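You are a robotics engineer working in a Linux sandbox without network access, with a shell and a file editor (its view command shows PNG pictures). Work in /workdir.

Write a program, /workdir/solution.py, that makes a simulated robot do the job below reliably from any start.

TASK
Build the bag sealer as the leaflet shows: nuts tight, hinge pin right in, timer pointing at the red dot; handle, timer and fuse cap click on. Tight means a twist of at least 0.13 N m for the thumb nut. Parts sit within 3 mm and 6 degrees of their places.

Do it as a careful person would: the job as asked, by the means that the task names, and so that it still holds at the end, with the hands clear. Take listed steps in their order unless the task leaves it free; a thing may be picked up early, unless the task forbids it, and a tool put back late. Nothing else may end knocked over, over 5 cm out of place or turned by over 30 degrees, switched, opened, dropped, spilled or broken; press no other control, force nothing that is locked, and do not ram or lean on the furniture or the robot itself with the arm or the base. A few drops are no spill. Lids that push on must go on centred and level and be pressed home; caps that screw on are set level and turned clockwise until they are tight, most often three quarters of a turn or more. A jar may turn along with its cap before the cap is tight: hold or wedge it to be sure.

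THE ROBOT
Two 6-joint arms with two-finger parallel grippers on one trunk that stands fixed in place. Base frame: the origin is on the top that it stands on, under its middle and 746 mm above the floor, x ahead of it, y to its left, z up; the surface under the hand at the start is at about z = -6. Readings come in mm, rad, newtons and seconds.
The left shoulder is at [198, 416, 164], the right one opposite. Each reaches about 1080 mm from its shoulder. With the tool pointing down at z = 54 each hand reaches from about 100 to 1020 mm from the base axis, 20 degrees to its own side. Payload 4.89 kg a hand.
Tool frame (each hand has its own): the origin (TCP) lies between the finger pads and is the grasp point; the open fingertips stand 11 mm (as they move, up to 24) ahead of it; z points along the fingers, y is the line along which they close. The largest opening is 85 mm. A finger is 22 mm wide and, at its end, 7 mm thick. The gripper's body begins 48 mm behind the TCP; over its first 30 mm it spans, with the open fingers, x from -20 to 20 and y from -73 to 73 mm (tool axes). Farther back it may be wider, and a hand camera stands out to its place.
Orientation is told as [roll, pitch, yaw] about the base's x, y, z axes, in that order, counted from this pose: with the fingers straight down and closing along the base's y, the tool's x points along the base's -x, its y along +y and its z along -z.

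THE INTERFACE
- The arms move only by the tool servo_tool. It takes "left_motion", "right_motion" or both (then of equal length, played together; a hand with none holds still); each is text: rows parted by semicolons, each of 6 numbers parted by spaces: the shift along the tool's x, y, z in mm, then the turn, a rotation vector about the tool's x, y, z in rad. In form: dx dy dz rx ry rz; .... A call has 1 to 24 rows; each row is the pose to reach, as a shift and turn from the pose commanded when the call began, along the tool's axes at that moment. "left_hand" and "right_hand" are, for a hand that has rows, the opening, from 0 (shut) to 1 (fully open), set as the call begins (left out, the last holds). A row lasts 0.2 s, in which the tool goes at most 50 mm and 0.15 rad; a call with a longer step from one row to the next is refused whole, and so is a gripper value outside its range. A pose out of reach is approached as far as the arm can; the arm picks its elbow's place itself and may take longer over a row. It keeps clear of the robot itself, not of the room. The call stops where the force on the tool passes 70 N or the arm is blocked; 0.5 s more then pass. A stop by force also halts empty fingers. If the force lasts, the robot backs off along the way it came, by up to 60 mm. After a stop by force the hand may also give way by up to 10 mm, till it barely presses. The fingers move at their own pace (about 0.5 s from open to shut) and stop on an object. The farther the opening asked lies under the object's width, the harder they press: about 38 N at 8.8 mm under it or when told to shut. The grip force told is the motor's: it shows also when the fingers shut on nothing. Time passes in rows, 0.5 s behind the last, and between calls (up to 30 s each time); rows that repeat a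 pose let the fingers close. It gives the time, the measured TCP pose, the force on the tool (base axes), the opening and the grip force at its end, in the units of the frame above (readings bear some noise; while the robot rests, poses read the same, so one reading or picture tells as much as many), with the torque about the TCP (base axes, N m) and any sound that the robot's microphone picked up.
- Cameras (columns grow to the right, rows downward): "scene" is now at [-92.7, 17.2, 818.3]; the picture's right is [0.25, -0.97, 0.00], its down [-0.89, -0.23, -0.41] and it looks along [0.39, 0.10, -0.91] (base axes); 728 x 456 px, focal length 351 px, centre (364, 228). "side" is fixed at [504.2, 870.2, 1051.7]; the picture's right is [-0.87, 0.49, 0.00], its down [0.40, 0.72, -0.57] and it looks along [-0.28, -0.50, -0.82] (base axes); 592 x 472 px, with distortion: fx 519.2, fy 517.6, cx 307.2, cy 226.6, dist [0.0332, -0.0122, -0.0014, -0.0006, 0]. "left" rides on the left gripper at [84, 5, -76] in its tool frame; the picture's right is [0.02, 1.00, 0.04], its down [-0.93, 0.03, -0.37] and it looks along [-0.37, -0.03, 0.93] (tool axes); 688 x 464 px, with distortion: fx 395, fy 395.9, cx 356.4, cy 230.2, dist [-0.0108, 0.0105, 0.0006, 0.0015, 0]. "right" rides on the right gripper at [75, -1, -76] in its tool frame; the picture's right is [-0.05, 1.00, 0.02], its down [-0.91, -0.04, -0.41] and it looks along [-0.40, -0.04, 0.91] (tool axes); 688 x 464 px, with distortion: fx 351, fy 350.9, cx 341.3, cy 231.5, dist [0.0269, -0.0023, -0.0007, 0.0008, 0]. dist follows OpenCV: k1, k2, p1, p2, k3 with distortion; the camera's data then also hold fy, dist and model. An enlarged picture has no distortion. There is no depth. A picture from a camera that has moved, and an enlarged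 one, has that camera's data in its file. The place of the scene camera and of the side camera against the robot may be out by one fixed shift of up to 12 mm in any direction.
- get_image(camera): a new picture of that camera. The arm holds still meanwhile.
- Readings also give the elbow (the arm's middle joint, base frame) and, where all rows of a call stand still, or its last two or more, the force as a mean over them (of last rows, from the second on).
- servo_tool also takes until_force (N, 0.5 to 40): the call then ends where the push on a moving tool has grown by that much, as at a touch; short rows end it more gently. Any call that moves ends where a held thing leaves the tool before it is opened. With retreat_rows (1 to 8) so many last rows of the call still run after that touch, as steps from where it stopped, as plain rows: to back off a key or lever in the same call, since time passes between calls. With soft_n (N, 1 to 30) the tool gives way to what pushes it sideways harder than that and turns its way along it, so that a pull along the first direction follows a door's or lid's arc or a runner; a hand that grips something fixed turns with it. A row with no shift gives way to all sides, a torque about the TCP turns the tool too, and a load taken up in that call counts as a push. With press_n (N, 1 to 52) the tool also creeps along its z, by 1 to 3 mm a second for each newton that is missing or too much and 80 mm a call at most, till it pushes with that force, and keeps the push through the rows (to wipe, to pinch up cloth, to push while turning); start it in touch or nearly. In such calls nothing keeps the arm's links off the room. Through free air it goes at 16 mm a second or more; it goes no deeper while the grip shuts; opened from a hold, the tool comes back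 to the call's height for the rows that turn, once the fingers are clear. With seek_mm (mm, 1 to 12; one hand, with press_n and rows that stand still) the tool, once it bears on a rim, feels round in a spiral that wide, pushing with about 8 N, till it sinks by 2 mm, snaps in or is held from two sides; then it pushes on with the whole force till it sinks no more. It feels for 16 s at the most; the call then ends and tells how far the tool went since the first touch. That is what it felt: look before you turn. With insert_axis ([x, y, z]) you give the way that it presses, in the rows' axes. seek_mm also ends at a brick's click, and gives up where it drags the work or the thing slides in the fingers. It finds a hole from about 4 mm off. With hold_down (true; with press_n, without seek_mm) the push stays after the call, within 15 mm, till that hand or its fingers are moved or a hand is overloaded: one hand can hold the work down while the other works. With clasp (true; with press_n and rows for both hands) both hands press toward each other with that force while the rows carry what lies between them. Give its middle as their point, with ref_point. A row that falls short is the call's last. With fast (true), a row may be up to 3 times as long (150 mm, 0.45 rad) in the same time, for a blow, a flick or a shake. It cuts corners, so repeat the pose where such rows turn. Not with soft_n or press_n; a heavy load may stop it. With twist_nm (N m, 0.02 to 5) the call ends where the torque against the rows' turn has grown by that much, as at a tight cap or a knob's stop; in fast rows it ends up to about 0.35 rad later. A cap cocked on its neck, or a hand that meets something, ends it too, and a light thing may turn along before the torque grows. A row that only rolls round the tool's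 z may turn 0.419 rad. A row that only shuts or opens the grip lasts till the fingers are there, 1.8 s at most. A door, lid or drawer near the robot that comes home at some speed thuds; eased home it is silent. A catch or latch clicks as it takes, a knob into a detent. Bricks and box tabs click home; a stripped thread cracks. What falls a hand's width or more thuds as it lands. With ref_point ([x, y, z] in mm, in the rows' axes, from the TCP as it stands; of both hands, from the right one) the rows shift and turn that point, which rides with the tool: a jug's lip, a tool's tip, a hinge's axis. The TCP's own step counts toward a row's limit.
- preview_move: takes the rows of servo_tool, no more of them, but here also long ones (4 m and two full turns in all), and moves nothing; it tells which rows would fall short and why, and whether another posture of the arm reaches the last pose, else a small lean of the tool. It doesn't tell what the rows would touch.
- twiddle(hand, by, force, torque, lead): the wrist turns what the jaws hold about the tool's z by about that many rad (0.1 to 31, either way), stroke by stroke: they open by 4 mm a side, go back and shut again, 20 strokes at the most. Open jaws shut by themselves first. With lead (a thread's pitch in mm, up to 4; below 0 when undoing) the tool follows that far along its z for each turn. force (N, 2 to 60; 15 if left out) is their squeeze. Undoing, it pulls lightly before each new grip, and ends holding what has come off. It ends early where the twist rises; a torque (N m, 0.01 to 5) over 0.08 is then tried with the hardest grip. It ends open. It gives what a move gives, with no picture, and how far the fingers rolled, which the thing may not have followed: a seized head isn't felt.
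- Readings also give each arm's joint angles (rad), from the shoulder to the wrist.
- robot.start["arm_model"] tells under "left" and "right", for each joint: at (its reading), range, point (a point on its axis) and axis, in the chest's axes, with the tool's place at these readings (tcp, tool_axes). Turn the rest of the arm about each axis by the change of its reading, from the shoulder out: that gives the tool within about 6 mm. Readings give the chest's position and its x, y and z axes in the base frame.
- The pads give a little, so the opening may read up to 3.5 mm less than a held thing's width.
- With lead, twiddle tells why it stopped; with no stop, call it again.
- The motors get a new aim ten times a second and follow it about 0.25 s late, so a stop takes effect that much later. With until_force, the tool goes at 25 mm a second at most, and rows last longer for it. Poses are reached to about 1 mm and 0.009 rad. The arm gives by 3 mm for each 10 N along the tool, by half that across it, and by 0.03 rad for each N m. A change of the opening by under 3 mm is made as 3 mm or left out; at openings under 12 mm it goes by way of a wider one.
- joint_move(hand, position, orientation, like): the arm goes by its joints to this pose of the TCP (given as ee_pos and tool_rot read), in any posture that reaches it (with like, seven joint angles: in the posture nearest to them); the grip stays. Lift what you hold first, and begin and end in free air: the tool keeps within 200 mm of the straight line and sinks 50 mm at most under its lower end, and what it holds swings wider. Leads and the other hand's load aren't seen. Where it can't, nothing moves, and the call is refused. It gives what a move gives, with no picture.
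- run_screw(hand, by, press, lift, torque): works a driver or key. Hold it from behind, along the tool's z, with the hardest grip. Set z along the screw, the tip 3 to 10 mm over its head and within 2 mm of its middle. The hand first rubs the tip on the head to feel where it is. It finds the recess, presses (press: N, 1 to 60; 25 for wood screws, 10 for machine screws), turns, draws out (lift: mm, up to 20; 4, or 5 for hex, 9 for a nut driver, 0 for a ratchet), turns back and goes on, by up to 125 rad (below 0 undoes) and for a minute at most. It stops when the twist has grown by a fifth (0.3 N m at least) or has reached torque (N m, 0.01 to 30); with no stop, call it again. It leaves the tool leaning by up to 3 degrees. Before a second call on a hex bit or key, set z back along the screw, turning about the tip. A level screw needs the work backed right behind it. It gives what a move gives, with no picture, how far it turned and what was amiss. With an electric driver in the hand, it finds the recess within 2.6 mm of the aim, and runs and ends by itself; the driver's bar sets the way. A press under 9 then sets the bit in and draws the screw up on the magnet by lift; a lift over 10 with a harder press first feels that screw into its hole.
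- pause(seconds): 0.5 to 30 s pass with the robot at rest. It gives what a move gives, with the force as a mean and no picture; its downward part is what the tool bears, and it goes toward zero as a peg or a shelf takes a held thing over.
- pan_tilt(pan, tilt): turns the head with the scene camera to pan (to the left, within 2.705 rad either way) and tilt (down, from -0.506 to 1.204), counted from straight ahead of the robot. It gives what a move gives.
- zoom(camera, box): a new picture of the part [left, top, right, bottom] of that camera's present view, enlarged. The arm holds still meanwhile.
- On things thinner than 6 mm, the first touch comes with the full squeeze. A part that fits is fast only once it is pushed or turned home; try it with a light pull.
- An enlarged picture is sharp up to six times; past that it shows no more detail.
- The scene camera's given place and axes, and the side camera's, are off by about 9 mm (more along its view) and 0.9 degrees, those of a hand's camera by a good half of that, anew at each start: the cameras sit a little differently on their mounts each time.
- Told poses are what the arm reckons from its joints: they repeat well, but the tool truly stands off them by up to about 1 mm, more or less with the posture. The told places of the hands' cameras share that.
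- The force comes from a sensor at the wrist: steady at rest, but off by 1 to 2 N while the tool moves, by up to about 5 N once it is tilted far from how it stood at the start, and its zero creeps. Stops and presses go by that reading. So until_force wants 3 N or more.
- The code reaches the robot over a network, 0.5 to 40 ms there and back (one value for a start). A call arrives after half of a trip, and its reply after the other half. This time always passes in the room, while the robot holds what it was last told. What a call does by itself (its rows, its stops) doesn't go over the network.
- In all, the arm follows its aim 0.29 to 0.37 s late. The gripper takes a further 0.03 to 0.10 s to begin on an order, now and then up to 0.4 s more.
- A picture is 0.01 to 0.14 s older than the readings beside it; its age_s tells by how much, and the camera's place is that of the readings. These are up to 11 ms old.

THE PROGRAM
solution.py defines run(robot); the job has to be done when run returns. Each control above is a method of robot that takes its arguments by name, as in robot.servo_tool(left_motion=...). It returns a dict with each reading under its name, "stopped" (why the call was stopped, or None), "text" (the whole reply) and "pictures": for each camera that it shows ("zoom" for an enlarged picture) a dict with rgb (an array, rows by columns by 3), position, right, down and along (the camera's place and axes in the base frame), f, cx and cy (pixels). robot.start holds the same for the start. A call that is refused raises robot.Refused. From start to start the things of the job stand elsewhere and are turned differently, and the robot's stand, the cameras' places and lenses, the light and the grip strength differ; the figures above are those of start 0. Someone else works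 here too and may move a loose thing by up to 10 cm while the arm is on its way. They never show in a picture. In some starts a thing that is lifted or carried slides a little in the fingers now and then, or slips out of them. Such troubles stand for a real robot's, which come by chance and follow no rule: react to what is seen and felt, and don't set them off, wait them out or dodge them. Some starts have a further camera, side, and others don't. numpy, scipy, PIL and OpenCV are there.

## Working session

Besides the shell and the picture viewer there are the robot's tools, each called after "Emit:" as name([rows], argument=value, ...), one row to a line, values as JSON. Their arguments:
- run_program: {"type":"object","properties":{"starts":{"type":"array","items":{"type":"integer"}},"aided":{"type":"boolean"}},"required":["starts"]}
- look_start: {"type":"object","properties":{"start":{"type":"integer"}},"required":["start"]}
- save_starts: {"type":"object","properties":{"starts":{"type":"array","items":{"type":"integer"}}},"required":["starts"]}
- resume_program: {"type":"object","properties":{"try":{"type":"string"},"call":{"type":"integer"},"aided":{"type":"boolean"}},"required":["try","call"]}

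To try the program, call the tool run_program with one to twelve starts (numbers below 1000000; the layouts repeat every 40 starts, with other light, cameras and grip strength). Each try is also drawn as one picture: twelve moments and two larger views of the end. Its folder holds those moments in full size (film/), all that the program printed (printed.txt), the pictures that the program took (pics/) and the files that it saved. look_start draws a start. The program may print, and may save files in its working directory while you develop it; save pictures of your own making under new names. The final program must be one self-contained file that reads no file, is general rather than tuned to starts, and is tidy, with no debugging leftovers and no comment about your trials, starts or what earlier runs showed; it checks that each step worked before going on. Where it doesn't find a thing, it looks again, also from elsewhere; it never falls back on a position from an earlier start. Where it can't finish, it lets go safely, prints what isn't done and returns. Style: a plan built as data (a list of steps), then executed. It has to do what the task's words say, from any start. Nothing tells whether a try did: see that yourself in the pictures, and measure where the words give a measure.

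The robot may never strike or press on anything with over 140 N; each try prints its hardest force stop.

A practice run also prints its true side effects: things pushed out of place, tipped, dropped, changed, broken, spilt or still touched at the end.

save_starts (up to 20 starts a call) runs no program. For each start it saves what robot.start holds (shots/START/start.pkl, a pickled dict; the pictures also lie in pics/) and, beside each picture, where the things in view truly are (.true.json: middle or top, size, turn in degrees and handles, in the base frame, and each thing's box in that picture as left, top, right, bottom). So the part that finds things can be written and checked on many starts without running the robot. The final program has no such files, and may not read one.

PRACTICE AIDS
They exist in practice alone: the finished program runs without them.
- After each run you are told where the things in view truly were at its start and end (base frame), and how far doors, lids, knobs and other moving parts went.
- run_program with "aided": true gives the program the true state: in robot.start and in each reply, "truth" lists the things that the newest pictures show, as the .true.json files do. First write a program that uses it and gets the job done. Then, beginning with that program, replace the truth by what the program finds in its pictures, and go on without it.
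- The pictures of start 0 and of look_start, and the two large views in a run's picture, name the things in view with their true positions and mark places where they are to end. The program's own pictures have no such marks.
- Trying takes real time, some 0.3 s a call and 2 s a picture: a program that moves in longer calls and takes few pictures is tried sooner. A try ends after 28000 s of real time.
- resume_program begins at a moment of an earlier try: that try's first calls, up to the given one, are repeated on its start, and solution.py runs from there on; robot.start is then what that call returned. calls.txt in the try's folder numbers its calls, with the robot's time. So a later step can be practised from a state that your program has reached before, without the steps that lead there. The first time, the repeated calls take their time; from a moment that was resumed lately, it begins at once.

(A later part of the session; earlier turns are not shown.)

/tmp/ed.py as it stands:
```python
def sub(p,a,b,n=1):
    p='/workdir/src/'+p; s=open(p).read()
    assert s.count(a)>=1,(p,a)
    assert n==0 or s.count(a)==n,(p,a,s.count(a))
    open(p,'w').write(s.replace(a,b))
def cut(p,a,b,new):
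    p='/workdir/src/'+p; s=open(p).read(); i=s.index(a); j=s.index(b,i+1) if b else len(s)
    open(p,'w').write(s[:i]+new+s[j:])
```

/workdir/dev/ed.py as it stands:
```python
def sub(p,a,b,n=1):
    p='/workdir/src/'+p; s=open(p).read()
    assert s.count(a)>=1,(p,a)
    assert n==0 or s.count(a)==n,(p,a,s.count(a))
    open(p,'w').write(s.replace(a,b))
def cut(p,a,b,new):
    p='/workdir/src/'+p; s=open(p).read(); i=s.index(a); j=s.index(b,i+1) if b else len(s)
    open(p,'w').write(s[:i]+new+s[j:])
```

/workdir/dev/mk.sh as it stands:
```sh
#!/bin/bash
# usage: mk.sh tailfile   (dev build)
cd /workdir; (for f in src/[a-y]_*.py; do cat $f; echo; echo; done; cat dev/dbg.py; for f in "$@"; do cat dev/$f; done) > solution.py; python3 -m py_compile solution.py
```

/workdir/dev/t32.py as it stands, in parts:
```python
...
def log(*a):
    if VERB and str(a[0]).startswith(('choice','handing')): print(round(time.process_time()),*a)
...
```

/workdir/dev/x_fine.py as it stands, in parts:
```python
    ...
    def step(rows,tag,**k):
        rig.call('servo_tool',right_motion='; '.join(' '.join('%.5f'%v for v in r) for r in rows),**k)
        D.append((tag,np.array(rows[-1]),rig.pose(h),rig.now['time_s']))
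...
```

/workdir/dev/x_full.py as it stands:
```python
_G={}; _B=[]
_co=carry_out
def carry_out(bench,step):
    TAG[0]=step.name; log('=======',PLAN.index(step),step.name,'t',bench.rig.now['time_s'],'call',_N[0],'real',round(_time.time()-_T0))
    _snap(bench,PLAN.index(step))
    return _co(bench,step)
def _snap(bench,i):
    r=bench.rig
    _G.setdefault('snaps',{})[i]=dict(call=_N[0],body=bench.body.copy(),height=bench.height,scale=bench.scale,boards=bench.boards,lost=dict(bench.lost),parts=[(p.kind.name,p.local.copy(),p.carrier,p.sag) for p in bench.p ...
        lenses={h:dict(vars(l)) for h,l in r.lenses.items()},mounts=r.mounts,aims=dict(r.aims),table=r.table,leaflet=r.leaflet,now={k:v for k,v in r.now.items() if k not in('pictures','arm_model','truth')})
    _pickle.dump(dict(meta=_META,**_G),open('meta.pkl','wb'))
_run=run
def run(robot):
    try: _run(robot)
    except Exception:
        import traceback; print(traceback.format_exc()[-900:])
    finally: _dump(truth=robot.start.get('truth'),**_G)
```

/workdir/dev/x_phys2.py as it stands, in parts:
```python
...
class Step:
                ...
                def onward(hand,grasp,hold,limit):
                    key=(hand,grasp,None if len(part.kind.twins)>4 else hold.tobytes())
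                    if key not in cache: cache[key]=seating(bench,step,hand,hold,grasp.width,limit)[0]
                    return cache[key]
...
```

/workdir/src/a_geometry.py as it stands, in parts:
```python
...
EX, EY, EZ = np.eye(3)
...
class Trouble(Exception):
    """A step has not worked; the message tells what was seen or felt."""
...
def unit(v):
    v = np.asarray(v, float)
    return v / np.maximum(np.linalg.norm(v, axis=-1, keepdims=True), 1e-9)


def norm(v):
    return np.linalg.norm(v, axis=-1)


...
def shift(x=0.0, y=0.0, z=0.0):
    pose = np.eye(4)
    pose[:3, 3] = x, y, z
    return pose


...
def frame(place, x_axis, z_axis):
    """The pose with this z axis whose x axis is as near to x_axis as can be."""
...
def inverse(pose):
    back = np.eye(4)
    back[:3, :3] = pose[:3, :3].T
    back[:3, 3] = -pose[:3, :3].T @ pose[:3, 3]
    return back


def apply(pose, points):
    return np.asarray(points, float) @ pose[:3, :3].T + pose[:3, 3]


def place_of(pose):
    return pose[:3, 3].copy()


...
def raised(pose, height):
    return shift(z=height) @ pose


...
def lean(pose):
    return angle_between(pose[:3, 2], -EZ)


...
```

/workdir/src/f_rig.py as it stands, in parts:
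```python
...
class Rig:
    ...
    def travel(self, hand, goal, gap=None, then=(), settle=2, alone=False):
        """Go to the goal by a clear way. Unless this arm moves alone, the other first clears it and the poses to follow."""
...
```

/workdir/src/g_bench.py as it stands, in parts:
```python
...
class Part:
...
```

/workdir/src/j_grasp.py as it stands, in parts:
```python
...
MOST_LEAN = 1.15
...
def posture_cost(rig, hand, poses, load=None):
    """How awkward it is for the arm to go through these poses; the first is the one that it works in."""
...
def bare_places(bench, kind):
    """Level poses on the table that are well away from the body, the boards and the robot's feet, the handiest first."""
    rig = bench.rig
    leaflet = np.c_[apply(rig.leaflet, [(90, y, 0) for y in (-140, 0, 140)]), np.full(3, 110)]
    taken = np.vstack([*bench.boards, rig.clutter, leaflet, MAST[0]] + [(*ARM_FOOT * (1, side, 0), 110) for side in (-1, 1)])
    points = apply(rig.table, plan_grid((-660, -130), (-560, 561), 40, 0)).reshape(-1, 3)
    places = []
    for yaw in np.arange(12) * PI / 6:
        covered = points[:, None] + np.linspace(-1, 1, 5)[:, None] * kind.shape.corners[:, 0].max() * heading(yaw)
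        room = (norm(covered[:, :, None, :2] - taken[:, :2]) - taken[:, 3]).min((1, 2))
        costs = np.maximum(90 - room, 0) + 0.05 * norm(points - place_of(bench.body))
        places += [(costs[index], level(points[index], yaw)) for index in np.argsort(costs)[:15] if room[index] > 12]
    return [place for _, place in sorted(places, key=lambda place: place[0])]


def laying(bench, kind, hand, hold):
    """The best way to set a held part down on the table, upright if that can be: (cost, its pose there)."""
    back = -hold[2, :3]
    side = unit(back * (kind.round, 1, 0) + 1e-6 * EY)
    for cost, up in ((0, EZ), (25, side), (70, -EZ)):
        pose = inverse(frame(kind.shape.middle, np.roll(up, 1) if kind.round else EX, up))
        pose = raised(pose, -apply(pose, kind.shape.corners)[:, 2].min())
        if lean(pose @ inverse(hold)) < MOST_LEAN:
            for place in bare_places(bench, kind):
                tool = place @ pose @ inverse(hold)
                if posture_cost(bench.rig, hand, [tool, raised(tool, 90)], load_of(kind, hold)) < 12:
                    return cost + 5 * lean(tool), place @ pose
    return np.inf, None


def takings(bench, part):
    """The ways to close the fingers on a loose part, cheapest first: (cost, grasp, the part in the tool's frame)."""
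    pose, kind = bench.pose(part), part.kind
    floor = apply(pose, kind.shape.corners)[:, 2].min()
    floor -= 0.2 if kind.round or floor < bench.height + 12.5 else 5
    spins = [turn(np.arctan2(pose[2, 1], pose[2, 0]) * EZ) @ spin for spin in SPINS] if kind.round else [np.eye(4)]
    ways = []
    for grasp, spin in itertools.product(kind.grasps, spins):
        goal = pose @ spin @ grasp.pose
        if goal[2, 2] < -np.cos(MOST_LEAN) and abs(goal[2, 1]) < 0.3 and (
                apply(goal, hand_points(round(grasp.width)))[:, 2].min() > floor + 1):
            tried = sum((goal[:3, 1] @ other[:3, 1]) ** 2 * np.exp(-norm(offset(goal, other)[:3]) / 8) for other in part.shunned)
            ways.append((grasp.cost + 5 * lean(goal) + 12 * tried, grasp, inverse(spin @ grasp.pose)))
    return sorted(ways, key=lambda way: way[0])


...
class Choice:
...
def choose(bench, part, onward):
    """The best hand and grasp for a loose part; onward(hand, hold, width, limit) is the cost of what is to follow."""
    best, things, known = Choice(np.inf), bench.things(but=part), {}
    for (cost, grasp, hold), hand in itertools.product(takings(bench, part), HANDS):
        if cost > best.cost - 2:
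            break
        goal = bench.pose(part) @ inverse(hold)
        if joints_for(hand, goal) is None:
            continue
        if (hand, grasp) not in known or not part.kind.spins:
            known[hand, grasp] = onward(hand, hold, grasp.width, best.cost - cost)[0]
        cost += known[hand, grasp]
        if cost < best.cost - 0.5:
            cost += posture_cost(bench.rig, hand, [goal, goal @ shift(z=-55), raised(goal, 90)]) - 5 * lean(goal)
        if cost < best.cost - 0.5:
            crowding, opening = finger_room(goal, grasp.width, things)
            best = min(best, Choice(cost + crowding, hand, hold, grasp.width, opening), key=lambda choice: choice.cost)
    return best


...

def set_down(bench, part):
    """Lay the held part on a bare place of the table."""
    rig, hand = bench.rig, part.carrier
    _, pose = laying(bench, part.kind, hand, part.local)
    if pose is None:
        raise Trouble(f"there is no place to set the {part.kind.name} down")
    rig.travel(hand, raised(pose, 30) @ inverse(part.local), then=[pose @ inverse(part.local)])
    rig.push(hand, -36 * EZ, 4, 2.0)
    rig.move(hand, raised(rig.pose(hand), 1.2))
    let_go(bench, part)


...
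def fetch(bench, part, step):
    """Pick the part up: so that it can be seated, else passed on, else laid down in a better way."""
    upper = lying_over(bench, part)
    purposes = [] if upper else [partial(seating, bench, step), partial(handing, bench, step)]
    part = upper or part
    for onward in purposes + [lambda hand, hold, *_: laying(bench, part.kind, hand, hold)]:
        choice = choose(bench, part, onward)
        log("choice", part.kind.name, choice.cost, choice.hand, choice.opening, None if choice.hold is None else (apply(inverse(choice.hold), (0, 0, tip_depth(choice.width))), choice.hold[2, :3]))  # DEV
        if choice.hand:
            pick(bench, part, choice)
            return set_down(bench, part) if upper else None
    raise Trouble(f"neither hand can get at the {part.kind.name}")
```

```bash
cd /workdir/dev; python3 - <<'E'
from ed import *
cut('j_grasp.py','def laying(','def takings(','''def laying(kind, hold):
    """The best way to lay a held part down, upright if that can be: (cost, its pose on a level place)."""
    side = unit(-hold[2, :3] * (kind.round, 1, 0) + 1e-6 * EY)
    for cost, up in ((0, EZ), (25, side), (70, -EZ)):
        pose = inverse(frame(kind.shape.middle, np.roll(up, 1) if kind.round else EX, up))
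        if lean(pose @ inverse(hold)) < MOST_LEAN:
            break
    return cost + 5 * lean(pose @ inverse(hold)), raised(pose, -apply(pose, kind.shape.corners)[:, 2].min())


''')
cut('j_grasp.py','''        goal = bench.pose(part) @ inverse(hold)
        if joints_for''','''        if cost < best.cost - 0.5:
            crowding''','''        goal, limit = bench.pose(part) @ inverse(hold), best.cost - cost
        if known.get((hand, grasp), 0) > limit - 0.5:
            continue
        cost += posture_cost(bench.rig, hand, [goal, goal @ shift(z=-55), raised(goal, 90)]) - 5 * lean(goal)
        if cost < best.cost - 0.5:
            later = known.get((hand, grasp)) or onward(hand, hold, grasp.width, limit)[0]
            known[hand, grasp] = later if part.kind.spins else 0
            cost += later
''')
sub('j_grasp.py','best, things, known = Choice(np.inf), ','best, things, known = Choice(500.0), ')
cut('j_grasp.py','def set_down(','    rig.travel(hand, raised(pose, 30)','''def set_down(bench, part, step=None):
    """Lay the held part on a bare place of the table, if possible so that it can be taken from there for the step."""
    rig, hand, kind = bench.rig, part.carrier, part.kind
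    poses = (place @ laying(kind, part.local)[1] for place in bare_places(bench, kind))
    poses = list(itertools.islice((pose for pose in poses if posture_cost(
        rig, hand, [raised(pose, height) @ inverse(part.local) for height in (0, 90)], rig.loads[hand]) < 15), 40))
    if not poses:
        raise Trouble(f"there is no place to set the {kind.name} down")
    pose = next((pose for pose in poses[::2] if step is None
                 or choose(bench, Part(kind, pose), partial(seating, bench, step)).cost < 70), poses[0])
    log("handing down", place_of(pose), pose[:3, 2])  # DEV
''')
sub('j_grasp.py','laying(bench, part.kind, hand, hold)]','laying(part.kind, hold)]')
sub('j_grasp.py','''0.05 * norm(points - place_of(bench.body))''','''0.12 * norm(points - place_of(bench.body)) + 8 * rig.dice.random(len(points))''')
sub('k_fit.py','    set_down(bench, part)','    set_down(bench, part, step)')
E
sed -n '/^def choose/,/^# ---/p' ../src/j_grasp.py | head -24
V=1 timeout 240 python3 -u t32.py 0 1 012_start159 2>&1 | cut -c1-150 | tail -14
```

```text
def choose(bench, part, onward):
    """The best hand and grasp for a loose part; onward(hand, hold, width, limit) is the cost of what is to follow."""
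    best, things, known = Choice(500.0), bench.things(but=part), {}
    for (cost, grasp, hold), hand in itertools.product(takings(bench, part), HANDS):
        if cost > best.cost - 2:
            break
        goal, limit = bench.pose(part) @ inverse(hold), best.cost - cost
        if known.get((hand, grasp), 0) > limit - 0.5:
            continue
        cost += posture_cost(bench.rig, hand, [goal, goal @ shift(z=-55), raised(goal, 90)]) - 5 * lean(goal)
        if cost < best.cost - 0.5:
            later = known.get((hand, grasp)) or onward(hand, hold, grasp.width, limit)[0]
            known[hand, grasp] = later if part.kind.spins else 0
            cost += later
        if cost < best.cost - 0.5:
            crowding, opening = finger_room(goal, grasp.width, things)
            best = min(best, Choice(cost + crowding, hand, hold, grasp.width, opening), key=lambda choice: choice.cost)
    return best


# ---------------------------------------------------------------- taking a part
9 choice thumb nut 15.848027073959924 right 26 (array([0. , 0. , 1.5]), array([ 0.,  0., -1.]))
14 choice thumb nut 11.649628641758476 left 26 (array([0. , 0. , 4.5]), array([-0.22,  0.13, -0.97]))
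20 choice ceramic fuse 5.810892927363603 left 15 (array([ 0.,  0., 18.]), array([ 0.,  0., -1.]))
21 choice fuse cap 500.0 None 0 None
23 choice fuse cap 500.0 None 0 None
24 choice fuse cap 36.47879740766654 left 29 (array([ 5. , -0. ,  1.5]), array([ 1., -0., -0.]))
24 handing None
29 handing down [147.62 -78.27   7.22] [-0. -1.  0.]
34 choice fuse cap 34.537633493861875 left 29 (array([ 3.04, -0.  ,  7.5 ]), array([ 0.87, -0.  , -0.5 ]))
40 choice timer knob 20.06209702867415 left 34 (array([-0.,  0.,  6.]), array([-0.22,  0.13, -0.97]))
40 choice pressure arm 1.4111042865119086 right 28 (array([-2.85,  0.  , 12.  ]), array([ 0.,  0., -1.]))
41 choice hinge pin 4.811734742940283 right 22 (array([ 5. , -0. , 46.5]), array([ 1., -0., -0.]))
44 choice arm handle 3.229296804159617 right 43 (array([ 0. ,  0. , 10.5]), array([ 0.,  0., -1.]))
012_start159 ok:0/22 ok:0/27 ok:1/43 ok:0/23 ok:1/32 ok:1/31 ok:1/28 ok:5/49 ok:2/34 ok:5/32 ok:14/67 ok:6/47 ok:0/34 ok:1/51 ok:6/52
```

```bash
cd /workdir; dev/mk.sh x_full.py; cd dev; (nohup python3 -u t32.py 0 2 > /tmp/k0.txt 2>&1; nohup python3 -u t32.py 1 2 > /tmp/k1.txt 2>&1) > /dev/null 2>&1 &
```

```text
(no output)
```

Emit:
run_program(starts=[3,7,24,28,11,14,5,6,145,130,159,17], aided=true)

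```text
start 3: the program ran to its end; ended at 1976 s after 978 calls; force stops 0; side effects: none; picture: runs/013_start3/film.png
truly, at the start (base frame, mm): sealer body middle [371.0, 7.0, 46.0], turned 127.0 degrees; insulating bar middle [318.0, -198.0, 19.0], turned 173.0 degrees; heating strip middle [400.0, 218.0, 16.0], turned 163.0 degrees; non-stick cover middle [309.0, -287.0, 16.0], turned -17.0 degrees; clamp strip middle [425.0, 297.0, 16.0], turned -16.0 degrees; clamp strip middle [414.0, 258.0, 16.0], turned 163.0 degrees; ceramic fuse middle [435.0, 327.0, 21.0], turned -20.0 degrees; pressure arm middle [356.0, -414.0, 27.0], turned -41.0 degrees; hinge pin middle [557.0, 294.0, 12.0], turned -107.0 degrees; thumb nut middle [246.0, 330.0, 3.0], turned 107.0 degrees; thumb nut middle [276.0, 448.0, 3.0], turned 6.0 degrees; thumb nut middle [379.0, 351.0, 12.0], turned 176.0 degrees; thumb nut middle [381.0, 417.0, 12.0], turned 155.0 degrees; fuse cap middle [566.0, 416.0, 9.0], turned 48.0 degrees; timer knob middle [543.0, 349.0, 14.0], turned 126.0 degrees; arm handle middle [555.0, 198.0, 21.0], turned 114.0 degrees
truly, at the end (base frame, mm): sealer body middle [369.0, 7.0, 46.0], turned 127.0 degrees; insulating bar middle [369.0, -24.0, 51.0], turned 127.0 degrees; heating strip middle [369.0, -24.0, 60.0], turned 127.0 degrees; non-stick cover middle [368.0, -24.0, 56.0], turned -53.0 degrees; clamp strip middle [350.0, -38.0, 57.0], turned -53.0 degrees; clamp strip middle [388.0, -9.0, 57.0], turned 127.0 degrees; ceramic fuse middle [477.0, -66.0, 68.0], turned -34.0 degrees; pressure arm middle [357.0, -9.0, 81.0], turned 127.0 degrees; hinge pin middle [287.0, 92.0, 80.0], turned 127.0 degrees; thumb nut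 middle [309.0, 15.0, 65.0], turned 100.0 degrees; thumb nut middle [390.0, -91.0, 65.0], turned -126.0 degrees; thumb nut middle [428.0, -63.0, 65.0], turned 80.0 degrees; thumb nut middle [347.0, 44.0, 65.0], turned 67.0 degrees; fuse cap middle [476.0, -65.0, 75.0], turned -13.0 degrees; timer knob middle [413.0, 10.0, 62.0], turned 127.0 degrees; arm handle middle [421.0, -93.0, 106.0], turned 98.0 degrees
The bag sealer is built.

start 7: the program ran to its end; ended at 757 s after 500 calls; force stops 0; side effects: none; picture: runs/013_start7/film.png
truly, at the start (base frame, mm): sealer body middle [228.0, -40.0, 48.0], turned -66.0 degrees; insulating bar middle [360.0, -282.0, 21.0], turned 6.0 degrees; heating strip middle [275.0, 159.0, 18.0], turned -161.0 degrees; non-stick cover middle [343.0, -351.0, 18.0], turned -4.0 degrees; clamp strip middle [260.0, 244.0, 19.0], turned 21.0 degrees; clamp strip middle [264.0, 202.0, 19.0], turned 11.0 degrees; ceramic fuse middle [253.0, 301.0, 23.0], turned -126.0 degrees; pressure arm middle [333.0, -436.0, 33.0], turned -4.0 degrees; hinge pin middle [380.0, 295.0, 15.0], turned -80.0 degrees; thumb nut middle [116.0, 181.0, 5.0], turned 91.0 degrees; thumb nut middle [127.0, 303.0, 14.0], turned -31.0 degrees; thumb nut middle [175.0, 279.0, 14.0], turned -56.0 degrees; thumb nut middle [195.0, 314.0, 14.0], turned -69.0 degrees; fuse cap middle [163.0, 323.0, 20.0], turned 57.0 degrees; timer knob middle [349.0, 327.0, 17.0], turned -69.0 degrees; arm handle middle [392.0, 384.0, 23.0], turned 41.0 degrees
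truly, at the end (base frame, mm): sealer body middle [228.0, -40.0, 48.0], turned -66.0 degrees; insulating bar middle [235.0, -11.0, 53.0], turned 114.0 degrees; heating strip middle [235.0, -11.0, 61.0], turned 114.0 degrees; non-stick cover middle [235.0, -10.0, 58.0], turned 114.0 degrees; clamp strip middle [257.0, -2.0, 59.0], turned -66.0 degrees; clamp strip middle [214.0, -20.0, 59.0], turned -66.0 degrees; ceramic fuse middle [253.0, 301.0, 23.0], turned -126.0 degrees; pressure arm middle [333.0, -436.0, 33.0], turned -4.0 degrees; hinge pin middle [380.0, 295.0, 15.0], turned -80.0 degrees; thumb nut middle [116.0, 181.0, 5.0], turned 91.0 degrees; thumb nut middle [128.0, 303.0, 14.0], turned -31.0 degrees; thumb nut middle [175.0, 279.0, 14.0], turned -56.0 degrees; thumb nut middle [195.0, 314.0, 14.0], turned -69.0 degrees; fuse cap middle [163.0, 323.0, 20.0], turned 57.0 degrees; timer knob middle [349.0, 327.0, 17.0], turned -69.0 degrees; arm handle middle [392.0, 384.0, 23.0], turned 41.0 degrees
thumb nut: the fingers met something beside it
thumb nut: the fingers met something beside it
thumb nut: the fingers met something beside it
thumb nut: the fingers met something beside it
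thumb nut: the fingers met something beside it
thumb nut: the fingers met something beside it
thumb nut: the fingers met something beside it
Not done: thumb nut, thumb nut, thumb nut, thumb nut, ceramic fuse, fuse cap, timer knob, pressure arm, hinge pin, arm handle

start 24: the program ran to its end; ended at 1854 s after 943 calls; force stops 0; side effects: none; picture: runs/013_start24/film.png
truly, at the start (base frame, mm): sealer body middle [356.0, 97.0, 44.0], turned -82.0 degrees; insulating bar middle [267.0, -186.0, 17.0], turned -10.0 degrees; heating strip middle [349.0, 279.0, 14.0], turned 168.0 degrees; non-stick cover middle [277.0, -246.0, 14.0], turned -6.0 degrees; clamp strip middle [355.0, 367.0, 14.0], turned 178.0 degrees; clamp strip middle [353.0, 327.0, 14.0], turned 178.0 degrees; ceramic fuse middle [341.0, 415.0, 19.0], turned 17.0 degrees; pressure arm middle [264.0, -330.0, 28.0], turned -6.0 degrees; hinge pin middle [479.0, 394.0, 10.0], turned -93.0 degrees; thumb nut middle [221.0, 399.0, 9.0], turned 122.0 degrees; thumb nut middle [248.0, 478.0, 9.0], turned -111.0 degrees; thumb nut middle [364.0, 443.0, 9.0], turned -104.0 degrees; thumb nut middle [294.0, 476.0, 9.0], turned -63.0 degrees; fuse cap middle [491.0, 328.0, 15.0], turned 21.0 degrees; timer knob middle [433.0, 425.0, 12.0], turned -155.0 degrees; arm handle middle [396.0, 514.0, 10.0], turned -15.0 degrees
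truly, at the end (base frame, mm): sealer body middle [354.0, 98.0, 44.0], turned -82.0 degrees; insulating bar middle [370.0, 124.0, 49.0], turned -82.0 degrees; heating strip middle [369.0, 124.0, 57.0], turned 98.0 degrees; non-stick cover middle [370.0, 124.0, 54.0], turned 98.0 degrees; clamp strip middle [393.0, 127.0, 54.0], turned 98.0 degrees; clamp strip middle [346.0, 120.0, 54.0], turned 98.0 degrees; ceramic fuse middle [297.0, 211.0, 65.0], turned 29.0 degrees; pressure arm middle [373.0, 104.0, 78.0], turned -82.0 degrees; hinge pin middle [385.0, -16.0, 77.0], turned -82.0 degrees; thumb nut middle [337.0, 185.0, 62.0], turned -68.0 degrees; thumb nut middle [383.0, 192.0, 62.0], turned 152.0 degrees; thumb nut middle [402.0, 62.0, 62.0], turned 75.0 degrees; thumb nut middle [356.0, 55.0, 62.0], turned 153.0 degrees; fuse cap middle [296.0, 211.0, 72.0], turned 79.0 degrees; timer knob middle [315.0, 116.0, 59.0], turned -82.0 degrees; arm handle middle [359.0, 207.0, 102.0], turned -137.0 degrees
thumb nut: the fingers met something beside it
The bag sealer is built.

start 28: the program ran to its end; ended at 2216 s after 1065 calls; force stops 1, the hardest at 218 N; side effects: none; picture: runs/013_start28/film.png
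truly, at the start (base frame, mm): sealer body middle [286.0, 105.0, 40.0], turned 66.0 degrees; insulating bar middle [231.0, -94.0, 13.0], turned 162.0 degrees; heating strip middle [378.0, 330.0, 10.0], turned 167.0 degrees; non-stick cover middle [215.0, -159.0, 10.0], turned -14.0 degrees; clamp strip middle [399.0, 407.0, 11.0], turned 166.0 degrees; clamp strip middle [390.0, 367.0, 11.0], turned 169.0 degrees; ceramic fuse middle [390.0, 444.0, 15.0], turned 5.0 degrees; pressure arm middle [191.0, -239.0, 25.0], turned -14.0 degrees; hinge pin middle [527.0, 412.0, 7.0], turned -103.0 degrees; thumb nut middle [312.0, 490.0, 6.0], turned 44.0 degrees; thumb nut middle [261.0, 512.0, -3.0], turned 55.0 degrees; thumb nut middle [341.0, 477.0, 6.0], turned 122.0 degrees; thumb nut middle [357.0, 537.0, 6.0], turned -170.0 degrees; fuse cap middle [221.0, 394.0, 1.0], turned -107.0 degrees; timer knob middle [310.0, 308.0, 0.0], turned 82.0 degrees; arm handle middle [511.0, 323.0, 15.0], turned 106.0 degrees
truly, at the end (base frame, mm): sealer body middle [283.0, 106.0, 40.0], turned 66.0 degrees; insulating bar middle [256.0, 92.0, 45.0], turned 66.0 degrees; heating strip middle [256.0, 92.0, 53.0], turned 66.0 degrees; non-stick cover middle [256.0, 93.0, 50.0], turned -114.0 degrees; clamp strip middle [234.0, 103.0, 50.0], turned 66.0 degrees; clamp strip middle [277.0, 83.0, 50.0], turned 66.0 degrees; ceramic fuse middle [271.0, -20.0, 61.0], turned -34.0 degrees; pressure arm middle [264.0, 109.0, 74.0], turned 66.0 degrees; hinge pin middle [318.0, 217.0, 73.0], turned 65.0 degrees; thumb nut middle [262.0, 162.0, 59.0], turned 149.0 degrees; thumb nut middle [304.0, 143.0, 59.0], turned -172.0 degrees; thumb nut middle [251.0, 24.0, 59.0], turned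 -148.0 degrees; thumb nut middle [208.0, 43.0, 59.0], turned -49.0 degrees; fuse cap middle [271.0, -20.0, 68.0], turned -175.0 degrees; timer knob middle [307.0, 70.0, 55.0], turned 65.0 degrees; arm handle middle [222.0, 15.0, 98.0], turned 108.0 degrees
thumb nut: the fingers met something beside it
thumb nut: the fingers met something beside it
ceramic fuse: it has slipped out of the fingers
fuse cap: it bears 19 mm short of its seat
fuse cap: it bears 20 mm short of its seat
fuse cap: it bears 19 mm short of its seat
fuse cap: it has slipped out of the fingers
timer knob: the fingers met something beside it
timer knob: the fingers met something beside it
The bag sealer is built.

start 11: the program ran to its end; ended at 1998 s after 1029 calls; force stops 0; side effects: none; picture: runs/013_start11/film.png
truly, at the start (base frame, mm): sealer body middle [442.0, 88.0, 46.0], turned 101.0 degrees; insulating bar middle [319.0, -150.0, 18.0], turned 172.0 degrees; heating strip middle [371.0, 295.0, 17.0], turned -12.0 degrees; non-stick cover middle [301.0, -232.0, 17.0], turned 7.0 degrees; clamp strip middle [384.0, 379.0, 17.0], turned 4.0 degrees; clamp strip middle [381.0, 336.0, 17.0], turned 173.0 degrees; ceramic fuse middle [375.0, 407.0, 22.0], turned -60.0 degrees; pressure arm middle [383.0, -385.0, 13.0], turned -28.0 degrees; hinge pin middle [511.0, 398.0, 13.0], turned -96.0 degrees; thumb nut middle [276.0, 422.0, 12.0], turned -142.0 degrees; thumb nut middle [293.0, 508.0, 12.0], turned 78.0 degrees; thumb nut middle [336.0, 435.0, 12.0], turned -68.0 degrees; thumb nut middle [379.0, 478.0, 12.0], turned 148.0 degrees; fuse cap middle [428.0, 421.0, 18.0], turned 152.0 degrees; timer knob middle [514.0, 359.0, 15.0], turned -155.0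 degrees; arm handle middle [530.0, 285.0, 22.0], turned -108.0 degrees
truly, at the end (base frame, mm): sealer body middle [439.0, 89.0, 46.0], turned 101.0 degrees; insulating bar middle [425.0, 63.0, 52.0], turned 101.0 degrees; heating strip middle [426.0, 63.0, 59.0], turned -79.0 degrees; non-stick cover middle [425.0, 62.0, 56.0], turned 101.0 degrees; clamp strip middle [402.0, 58.0, 57.0], turned -79.0 degrees; clamp strip middle [448.0, 68.0, 57.0], turned 101.0 degrees; ceramic fuse middle [502.0, -20.0, 68.0], turned 158.0 degrees; pressure arm middle [422.0, 80.0, 80.0], turned 102.0 degrees; hinge pin middle [403.0, 199.0, 79.0], turned 101.0 degrees; thumb nut middle [390.0, 122.0, 65.0], turned 163.0 degrees; thumb nut middle [415.0, -6.0, 65.0], turned -111.0 degrees; thumb nut middle [460.0, 3.0, 65.0], turned 111.0 degrees; thumb nut middle [435.0, 131.0, 65.0], turned 13.0 degrees; fuse cap middle [502.0, -20.0, 75.0], turned 19.0 degrees; timer knob middle [479.0, 73.0, 62.0], turned 102.0 degrees; arm handle middle [443.0, -21.0, 105.0], turned -28.0 degrees
heating strip: the fingers closed to 0.0 mm, not to 5.2
ceramic fuse: it has slipped out of the fingers
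The bag sealer is built.

start 14: the simulator could not run this start; take another

start 5: the simulator could not run this start; take another

start 6: the program ran to its end; ended at 2267 s after 1073 calls; force stops 0; side effects: none; picture: runs/013_start6/film.png
truly, at the start (base frame, mm): sealer body middle [343.0, -105.0, 42.0], turned -146.0 degrees; insulating bar middle [388.0, -361.0, 13.0], turned -174.0 degrees; heating strip middle [332.0, 121.0, 10.0], turned 32.0 degrees; non-stick cover middle [386.0, -437.0, 10.0], turned 6.0 degrees; clamp strip middle [314.0, 203.0, 10.0], turned 19.0 degrees; clamp strip middle [325.0, 170.0, 10.0], turned -160.0 degrees; ceramic fuse middle [296.0, 230.0, 15.0], turned -60.0 degrees; pressure arm middle [391.0, -525.0, 25.0], turned 6.0 degrees; hinge pin middle [430.0, 277.0, 7.0], turned -75.0 degrees; thumb nut middle [196.0, 224.0, 6.0], turned 97.0 degrees; thumb nut middle [243.0, 340.0, -1.0], turned 12.0 degrees; thumb nut middle [340.0, 268.0, 6.0], turned 120.0 degrees; thumb nut middle [252.0, 294.0, 6.0], turned 169.0 degrees; fuse cap middle [144.0, 187.0, 3.0], turned -62.0 degrees; timer knob middle [136.0, 304.0, 4.0], turned 115.0 degrees; arm handle middle [514.0, 369.0, 7.0], turned 16.0 degrees
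truly, at the end (base frame, mm): sealer body middle [342.0, -107.0, 42.0], turned -147.0 degrees; insulating bar middle [373.0, -109.0, 47.0], turned -147.0 degrees; heating strip middle [373.0, -110.0, 55.0], turned 33.0 degrees; non-stick cover middle [374.0, -110.0, 52.0], turned 33.0 degrees; clamp strip middle [386.0, -130.0, 52.0], turned 33.0 degrees; clamp strip middle [359.0, -89.0, 52.0], turned -147.0 degrees; ceramic fuse middle [424.0, -2.0, 64.0], turned -38.0 degrees; pressure arm middle [391.0, -525.0, 25.0], turned 6.0 degrees; hinge pin middle [430.0, 277.0, 7.0], turned -75.0 degrees; thumb nut middle [329.0, -168.0, 61.0], turned 127.0 degrees; thumb nut middle [444.0, -93.0, 61.0], turned -96.0 degrees; thumb nut middle [418.0, -52.0, 61.0], turned 164.0 degrees; thumb nut middle [302.0, -127.0, 61.0], turned -160.0 degrees; fuse cap middle [424.0, -2.0, 72.0], turned -3.0 degrees; timer knob middle [136.0, 304.0, 4.0], turned 116.0 degrees; arm handle middle [514.0, 369.0, 7.0], turned 16.0 degrees
thumb nut: the left arm fell short of its way
thumb nut: the left arm fell short of its way
timer knob: it was not found
timer knob: it was not found
timer knob: it was not found
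Not done: timer knob, pressure arm, hinge pin, arm handle

start 145: the program ran to its end; ended at 2135 s after 1052 calls; force stops 0; side effects: none; picture: runs/013_start145/film.png
truly, at the start (base frame, mm): sealer body middle [331.0, 154.0, 39.0], turned 174.0 degrees; insulating bar middle [194.0, -55.0, 13.0], turned 174.0 degrees; heating strip middle [395.0, 300.0, 9.0], turned -3.0 degrees; non-stick cover middle [213.0, -141.0, 9.0], turned 3.0 degrees; clamp strip middle [404.0, 382.0, 10.0], turned -8.0 degrees; clamp strip middle [398.0, 343.0, 10.0], turned 178.0 degrees; ceramic fuse middle [410.0, 450.0, 14.0], turned 158.0 degrees; pressure arm middle [235.0, -250.0, 20.0], turned 111.0 degrees; hinge pin middle [529.0, 404.0, 6.0], turned -96.0 degrees; thumb nut middle [284.0, 351.0, 5.0], turned -166.0 degrees; thumb nut middle [304.0, 463.0, 5.0], turned 143.0 degrees; thumb nut middle [363.0, 436.0, 5.0], turned -89.0 degrees; thumb nut middle [366.0, 540.0, -3.0], turned 16.0 degrees; fuse cap middle [512.0, 351.0, 11.0], turned 170.0 degrees; timer knob middle [475.0, 407.0, 8.0], turned 156.0 degrees; arm handle middle [510.0, 484.0, 14.0], turned 93.0 degrees
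truly, at the end (base frame, mm): sealer body middle [330.0, 154.0, 39.0], turned 174.0 degrees; insulating bar middle [351.0, 133.0, 44.0], turned -6.0 degrees; heating strip middle [351.0, 133.0, 52.0], turned -6.0 degrees; non-stick cover middle [350.0, 132.0, 49.0], turned -6.0 degrees; clamp strip middle [349.0, 110.0, 49.0], turned -6.0 degrees; clamp strip middle [354.0, 156.0, 49.0], turned 174.0 degrees; ceramic fuse middle [454.0, 182.0, 61.0], turned 143.0 degrees; pressure arm middle [333.0, 135.0, 73.0], turned 173.0 degrees; hinge pin middle [214.0, 153.0, 72.0], turned 173.0 degrees; thumb nut middle [419.0, 149.0, 58.0], turned 127.0 degrees; thumb nut middle [289.0, 163.0, 58.0], turned 41.0 degrees; thumb nut middle [284.0, 117.0, 58.0], turned 173.0 degrees; thumb nut middle [414.0, 103.0, 58.0], turned -44.0 degrees; fuse cap middle [453.0, 182.0, 68.0], turned 50.0 degrees; timer knob middle [357.0, 188.0, 55.0], turned 173.0 degrees; arm handle middle [435.0, 123.0, 98.0], turned 78.0 degrees
heating strip: the fingers closed to 0.0 mm, not to 5.2
heating strip: the fingers closed to 0.0 mm, not to 5.2
ceramic fuse: it is no longer where it was seen
fuse cap: the fingers closed to 9.8 mm, not to 19.3
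fuse cap: it is no longer where it was seen
timer knob: the fingers met something beside it
The bag sealer is built.

start 130: the program ran to its end; ended at 2037 s after 986 calls; force stops 0; side effects: none; picture: runs/013_start130/film.png
truly, at the start (base frame, mm): sealer body middle [317.0, -69.0, 46.0], turned 71.0 degrees; insulating bar middle [394.0, -268.0, 18.0], turned 20.0 degrees; heating strip middle [256.0, 149.0, 14.0], turned -169.0 degrees; non-stick cover middle [395.0, -349.0, 14.0], turned 12.0 degrees; clamp strip middle [241.0, 235.0, 15.0], turned -166.0 degrees; clamp strip middle [249.0, 187.0, 15.0], turned 16.0 degrees; ceramic fuse middle [214.0, 283.0, 20.0], turned 128.0 degrees; pressure arm middle [371.0, -519.0, 11.0], turned 37.0 degrees; hinge pin middle [360.0, 294.0, 11.0], turned -79.0 degrees; thumb nut middle [139.0, 263.0, 10.0], turned -143.0 degrees; thumb nut middle [89.0, 311.0, 10.0], turned 132.0 degrees; thumb nut middle [266.0, 297.0, 10.0], turned 75.0 degrees; thumb nut middle [177.0, 345.0, 10.0], turned 7.0 degrees; fuse cap middle [105.0, 192.0, 16.0], turned -126.0 degrees; timer knob middle [375.0, 243.0, 13.0], turned -54.0 degrees; arm handle middle [224.0, 314.0, 20.0], turned 118.0 degrees
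truly, at the end (base frame, mm): sealer body middle [315.0, -68.0, 46.0], turned 71.0 degrees; insulating bar middle [289.0, -85.0, 51.0], turned -109.0 degrees; heating strip middle [289.0, -85.0, 59.0], turned 71.0 degrees; non-stick cover middle [289.0, -86.0, 56.0], turned 71.0 degrees; clamp strip middle [266.0, -77.0, 56.0], turned 71.0 degrees; clamp strip middle [312.0, -93.0, 56.0], turned -109.0 degrees; ceramic fuse middle [316.0, -200.0, 68.0], turned -174.0 degrees; pressure arm middle [296.0, -68.0, 81.0], turned 72.0 degrees; hinge pin middle [340.0, 50.0, 80.0], turned 71.0 degrees; thumb nut middle [290.0, -158.0, 65.0], turned 141.0 degrees; thumb nut middle [244.0, -142.0, 65.0], turned 99.0 degrees; thumb nut middle [288.0, -13.0, 65.0], turned -172.0 degrees; thumb nut middle [334.0, -28.0, 65.0], turned 16.0 degrees; fuse cap middle [316.0, -201.0, 76.0], turned -69.0 degrees; timer knob middle [344.0, -104.0, 62.0], turned 71.0 degrees; arm handle middle [261.0, -170.0, 107.0], turned 161.0 degrees
timer knob: the left arm was stopped in row 24 (left hand): the arm was blocked (hand on something outside)
pressure arm: it is no longer where it was seen
The bag sealer is built.

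start 159: the simulator could not run this start; take another

start 17: the program did not end by itself; ended at 128 s after 106 calls; force stops 0; side effects: none; picture: runs/013_start17/film.png
truly, at the start (base frame, mm): sealer body middle [289.0, -4.0, 48.0], turned -47.0 degrees; insulating bar middle [340.0, -216.0, 21.0], turned -163.0 degrees; heating strip middle [307.0, 206.0, 18.0], turned 7.0 degrees; non-stick cover middle [356.0, -289.0, 18.0], turned 22.0 degrees; clamp strip middle [296.0, 293.0, 18.0], turned 172.0 degrees; clamp strip middle [303.0, 248.0, 18.0], turned -175.0 degrees; ceramic fuse middle [293.0, 324.0, 23.0], turned 68.0 degrees; pressure arm middle [408.0, -415.0, 20.0], turned 29.0 degrees; hinge pin middle [420.0, 329.0, 15.0], turned -86.0 degrees; thumb nut middle [190.0, 347.0, 14.0], turned 35.0 degrees; thumb nut middle [156.0, 375.0, 14.0], turned 145.0 degrees; thumb nut middle [223.0, 344.0, 14.0], turned 137.0 degrees; thumb nut middle [295.0, 405.0, 14.0], turned -96.0 degrees; fuse cap middle [168.0, 297.0, 19.0], turned 57.0 degrees; timer knob middle [434.0, 284.0, 17.0], turned 99.0 degrees; arm handle middle [256.0, 372.0, 23.0], turned -78.0 degrees
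truly, at the end (base frame, mm): sealer body middle [289.0, -4.0, 48.0], turned -47.0 degrees; insulating bar middle [340.0, -216.0, 21.0], turned -163.0 degrees; heating strip middle [307.0, 206.0, 18.0], turned 7.0 degrees; non-stick cover middle [356.0, -289.0, 18.0], turned 22.0 degrees; clamp strip middle [296.0, 293.0, 18.0], turned 172.0 degrees; clamp strip middle [303.0, 248.0, 18.0], turned -175.0 degrees; ceramic fuse middle [293.0, 324.0, 23.0], turned 68.0 degrees; pressure arm middle [408.0, -415.0, 20.0], turned 29.0 degrees; hinge pin middle [420.0, 329.0, 15.0], turned -86.0 degrees; thumb nut middle [190.0, 347.0, 14.0], turned 35.0 degrees; thumb nut middle [156.0, 375.0, 14.0], turned 145.0 degrees; thumb nut middle [223.0, 344.0, 14.0], turned 137.0 degrees; thumb nut middle [295.0, 405.0, 14.0], turned -96.0 degrees; fuse cap middle [168.0, 297.0, 19.0], turned 57.0 degrees; timer knob middle [434.0, 284.0, 17.0], turned 99.0 degrees; arm handle middle [256.0, 372.0, 23.0], turned -78.0 degrees
```

```bash
cd /workdir; free -m; cat /sys/fs/cgroup/memory.max /sys/fs/cgroup/memory.events /sys/fs/cgroup/memory.peak 2>/dev/null | tr '\n' ' '; ls -d runs/013*; tail -3 runs/013_start17/log.txt | cut -c1-200; cat runs/013_start17/printed.txt; grep -h "real time" runs/013*/log.txt; cat /tmp/k0.txt /tmp/k1.txt | grep -v "^01._start[0-9]* \(ok:[0-9/]* \?\|- \?\)*$"; wc -l /tmp/k0.txt /tmp/k1.txt; du -sh runs; df -h /workdir | tail -1
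```

```text
               total        used        free      shared  buff/cache   available
Mem:            3984         367        3594          13         256        3617
Swap:              0           0           0
runs/013_start11
runs/013_start130
runs/013_start14
runs/013_start145
runs/013_start159
runs/013_start17
runs/013_start24
runs/013_start28
runs/013_start3
runs/013_start5
runs/013_start6
runs/013_start7
hint clamp strip 0.984 [293.61 297.    15.9 ]
   #105 t=124.0 servo hand=85.0 l n=5 p=[329.0,315.2,211.9] r=[0.002,0.353,-0.007] F=[0.4,0.6,0.4] T=[-0.07,0.02,0.07] gap=85.2/0.1 
   pic 67 left [99, 59, 581, 384]
real time 4579.338 cpu 172.65
real time 4683.822 cpu 213.403
real time 4949.201 cpu 179.88
real time 4686.619 cpu 163.606
real time 4878.843 cpu 191.566
real time 4929.793 cpu 162.404
real time 4784.357 cpu 209.279
real time 2065.509 cpu 144.891
thumb nut: neither hand can get at the thumb nut
thumb nut: neither hand can get at the thumb nut
thumb nut: neither hand can get at the thumb nut
thumb nut: neither hand can get at the thumb nut
thumb nut: neither hand can get at the thumb nut
thumb nut: neither hand can get at the thumb nut
thumb nut: neither hand can get at the thumb nut
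thumb nut: neither hand can get at the thumb nut
thumb nut: neither hand can get at the thumb nut
thumb nut: neither hand can get at the thumb nut
thumb nut: neither hand can get at the thumb nut
thumb nut: neither hand can get at the thumb nut
thumb nut: neither hand can get at the thumb nut
thumb nut: neither hand can get at the thumb nut
011_start17 ok:1/34 ok:0/19 ok:1/47 ok:1/28 ok:1/20 ok:14/51 ok:4/47 FAIL:68/32 FAIL:861/24 ok:16/38 ok:15/33 ok:1/28 ok:1/37 ok:5/43 ok:21/34
  25 /tmp/k0.txt
  11 /tmp/k1.txt
  36 total
2.7G	runs
/dev/vda        252G  4.4G   77G   6% /
```

```bash
cd /workdir; grep -n -B7 -A4 "passed its limit" runs/013_start28/log.txt | grep -v "pic " | sed -E 's/ T=\[[^]]*\]//' | cut -c1-330
```

```text
1138-PRINT fuse cap: it bears 19 mm short of its seat
1139-   REFUSED servo_tool it has slipped out of the fingers
1140-   REFUSED servo_tool it has slipped out of the fingers
1141-handing down [150.89 224.06  -7.31] [0. 0. 1.]
1142-   REFUSED servo_tool it has slipped out of the fingers
1143-PRINT fuse cap: it has slipped out of the fingers
1144-   #790 t=1818.1 servo l n=23 p=[428.8,244.3,452.0] r=[0.037,0.302,-0.042] F=[1.1,0.7,0.4] gap=9.9/0.0 the left wrist leant on something, up to 70 N | hardest press of base, trunk or arm so far: 49 N | stopped in row 2 (left hand): the arm was blocked (hand on something outside); the commanded pose is now the measured one
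1145:   #791 t=1819.5 servo r n=14 p=[589.1,-279.3,249.9] r=[0.009,0.07,0.094] F=[-3.4,0.7,-0.7] gap=85.3/0.0 the left wrist leant on something, up to 13 N | hardest press of base, trunk or arm so far: 49 N | stopped in row 4 (right hand): the force on the tool passed its limit at 218 N (the readings are from after the stop); th
1146-   #792 t=1821.8 servo hand=85.0 l n=7 p=[383.4,268.6,228.3] r=[-0.002,0.347,0.002] F=[1.1,0.6,0.4] gap=85.3/0.0 the left wrist leant on something, up to 4 N | hardest press of base, trunk or arm so far: 49 N
1148-   #794 t=1824.2 servo hand=85.0 l n=5 p=[413.7,176.2,228.2] r=[0.0,0.346,0.002] F=[0.9,0.7,0.3] gap=85.3/0.1 hardest press of base, trunk or arm so far: 49 N
```

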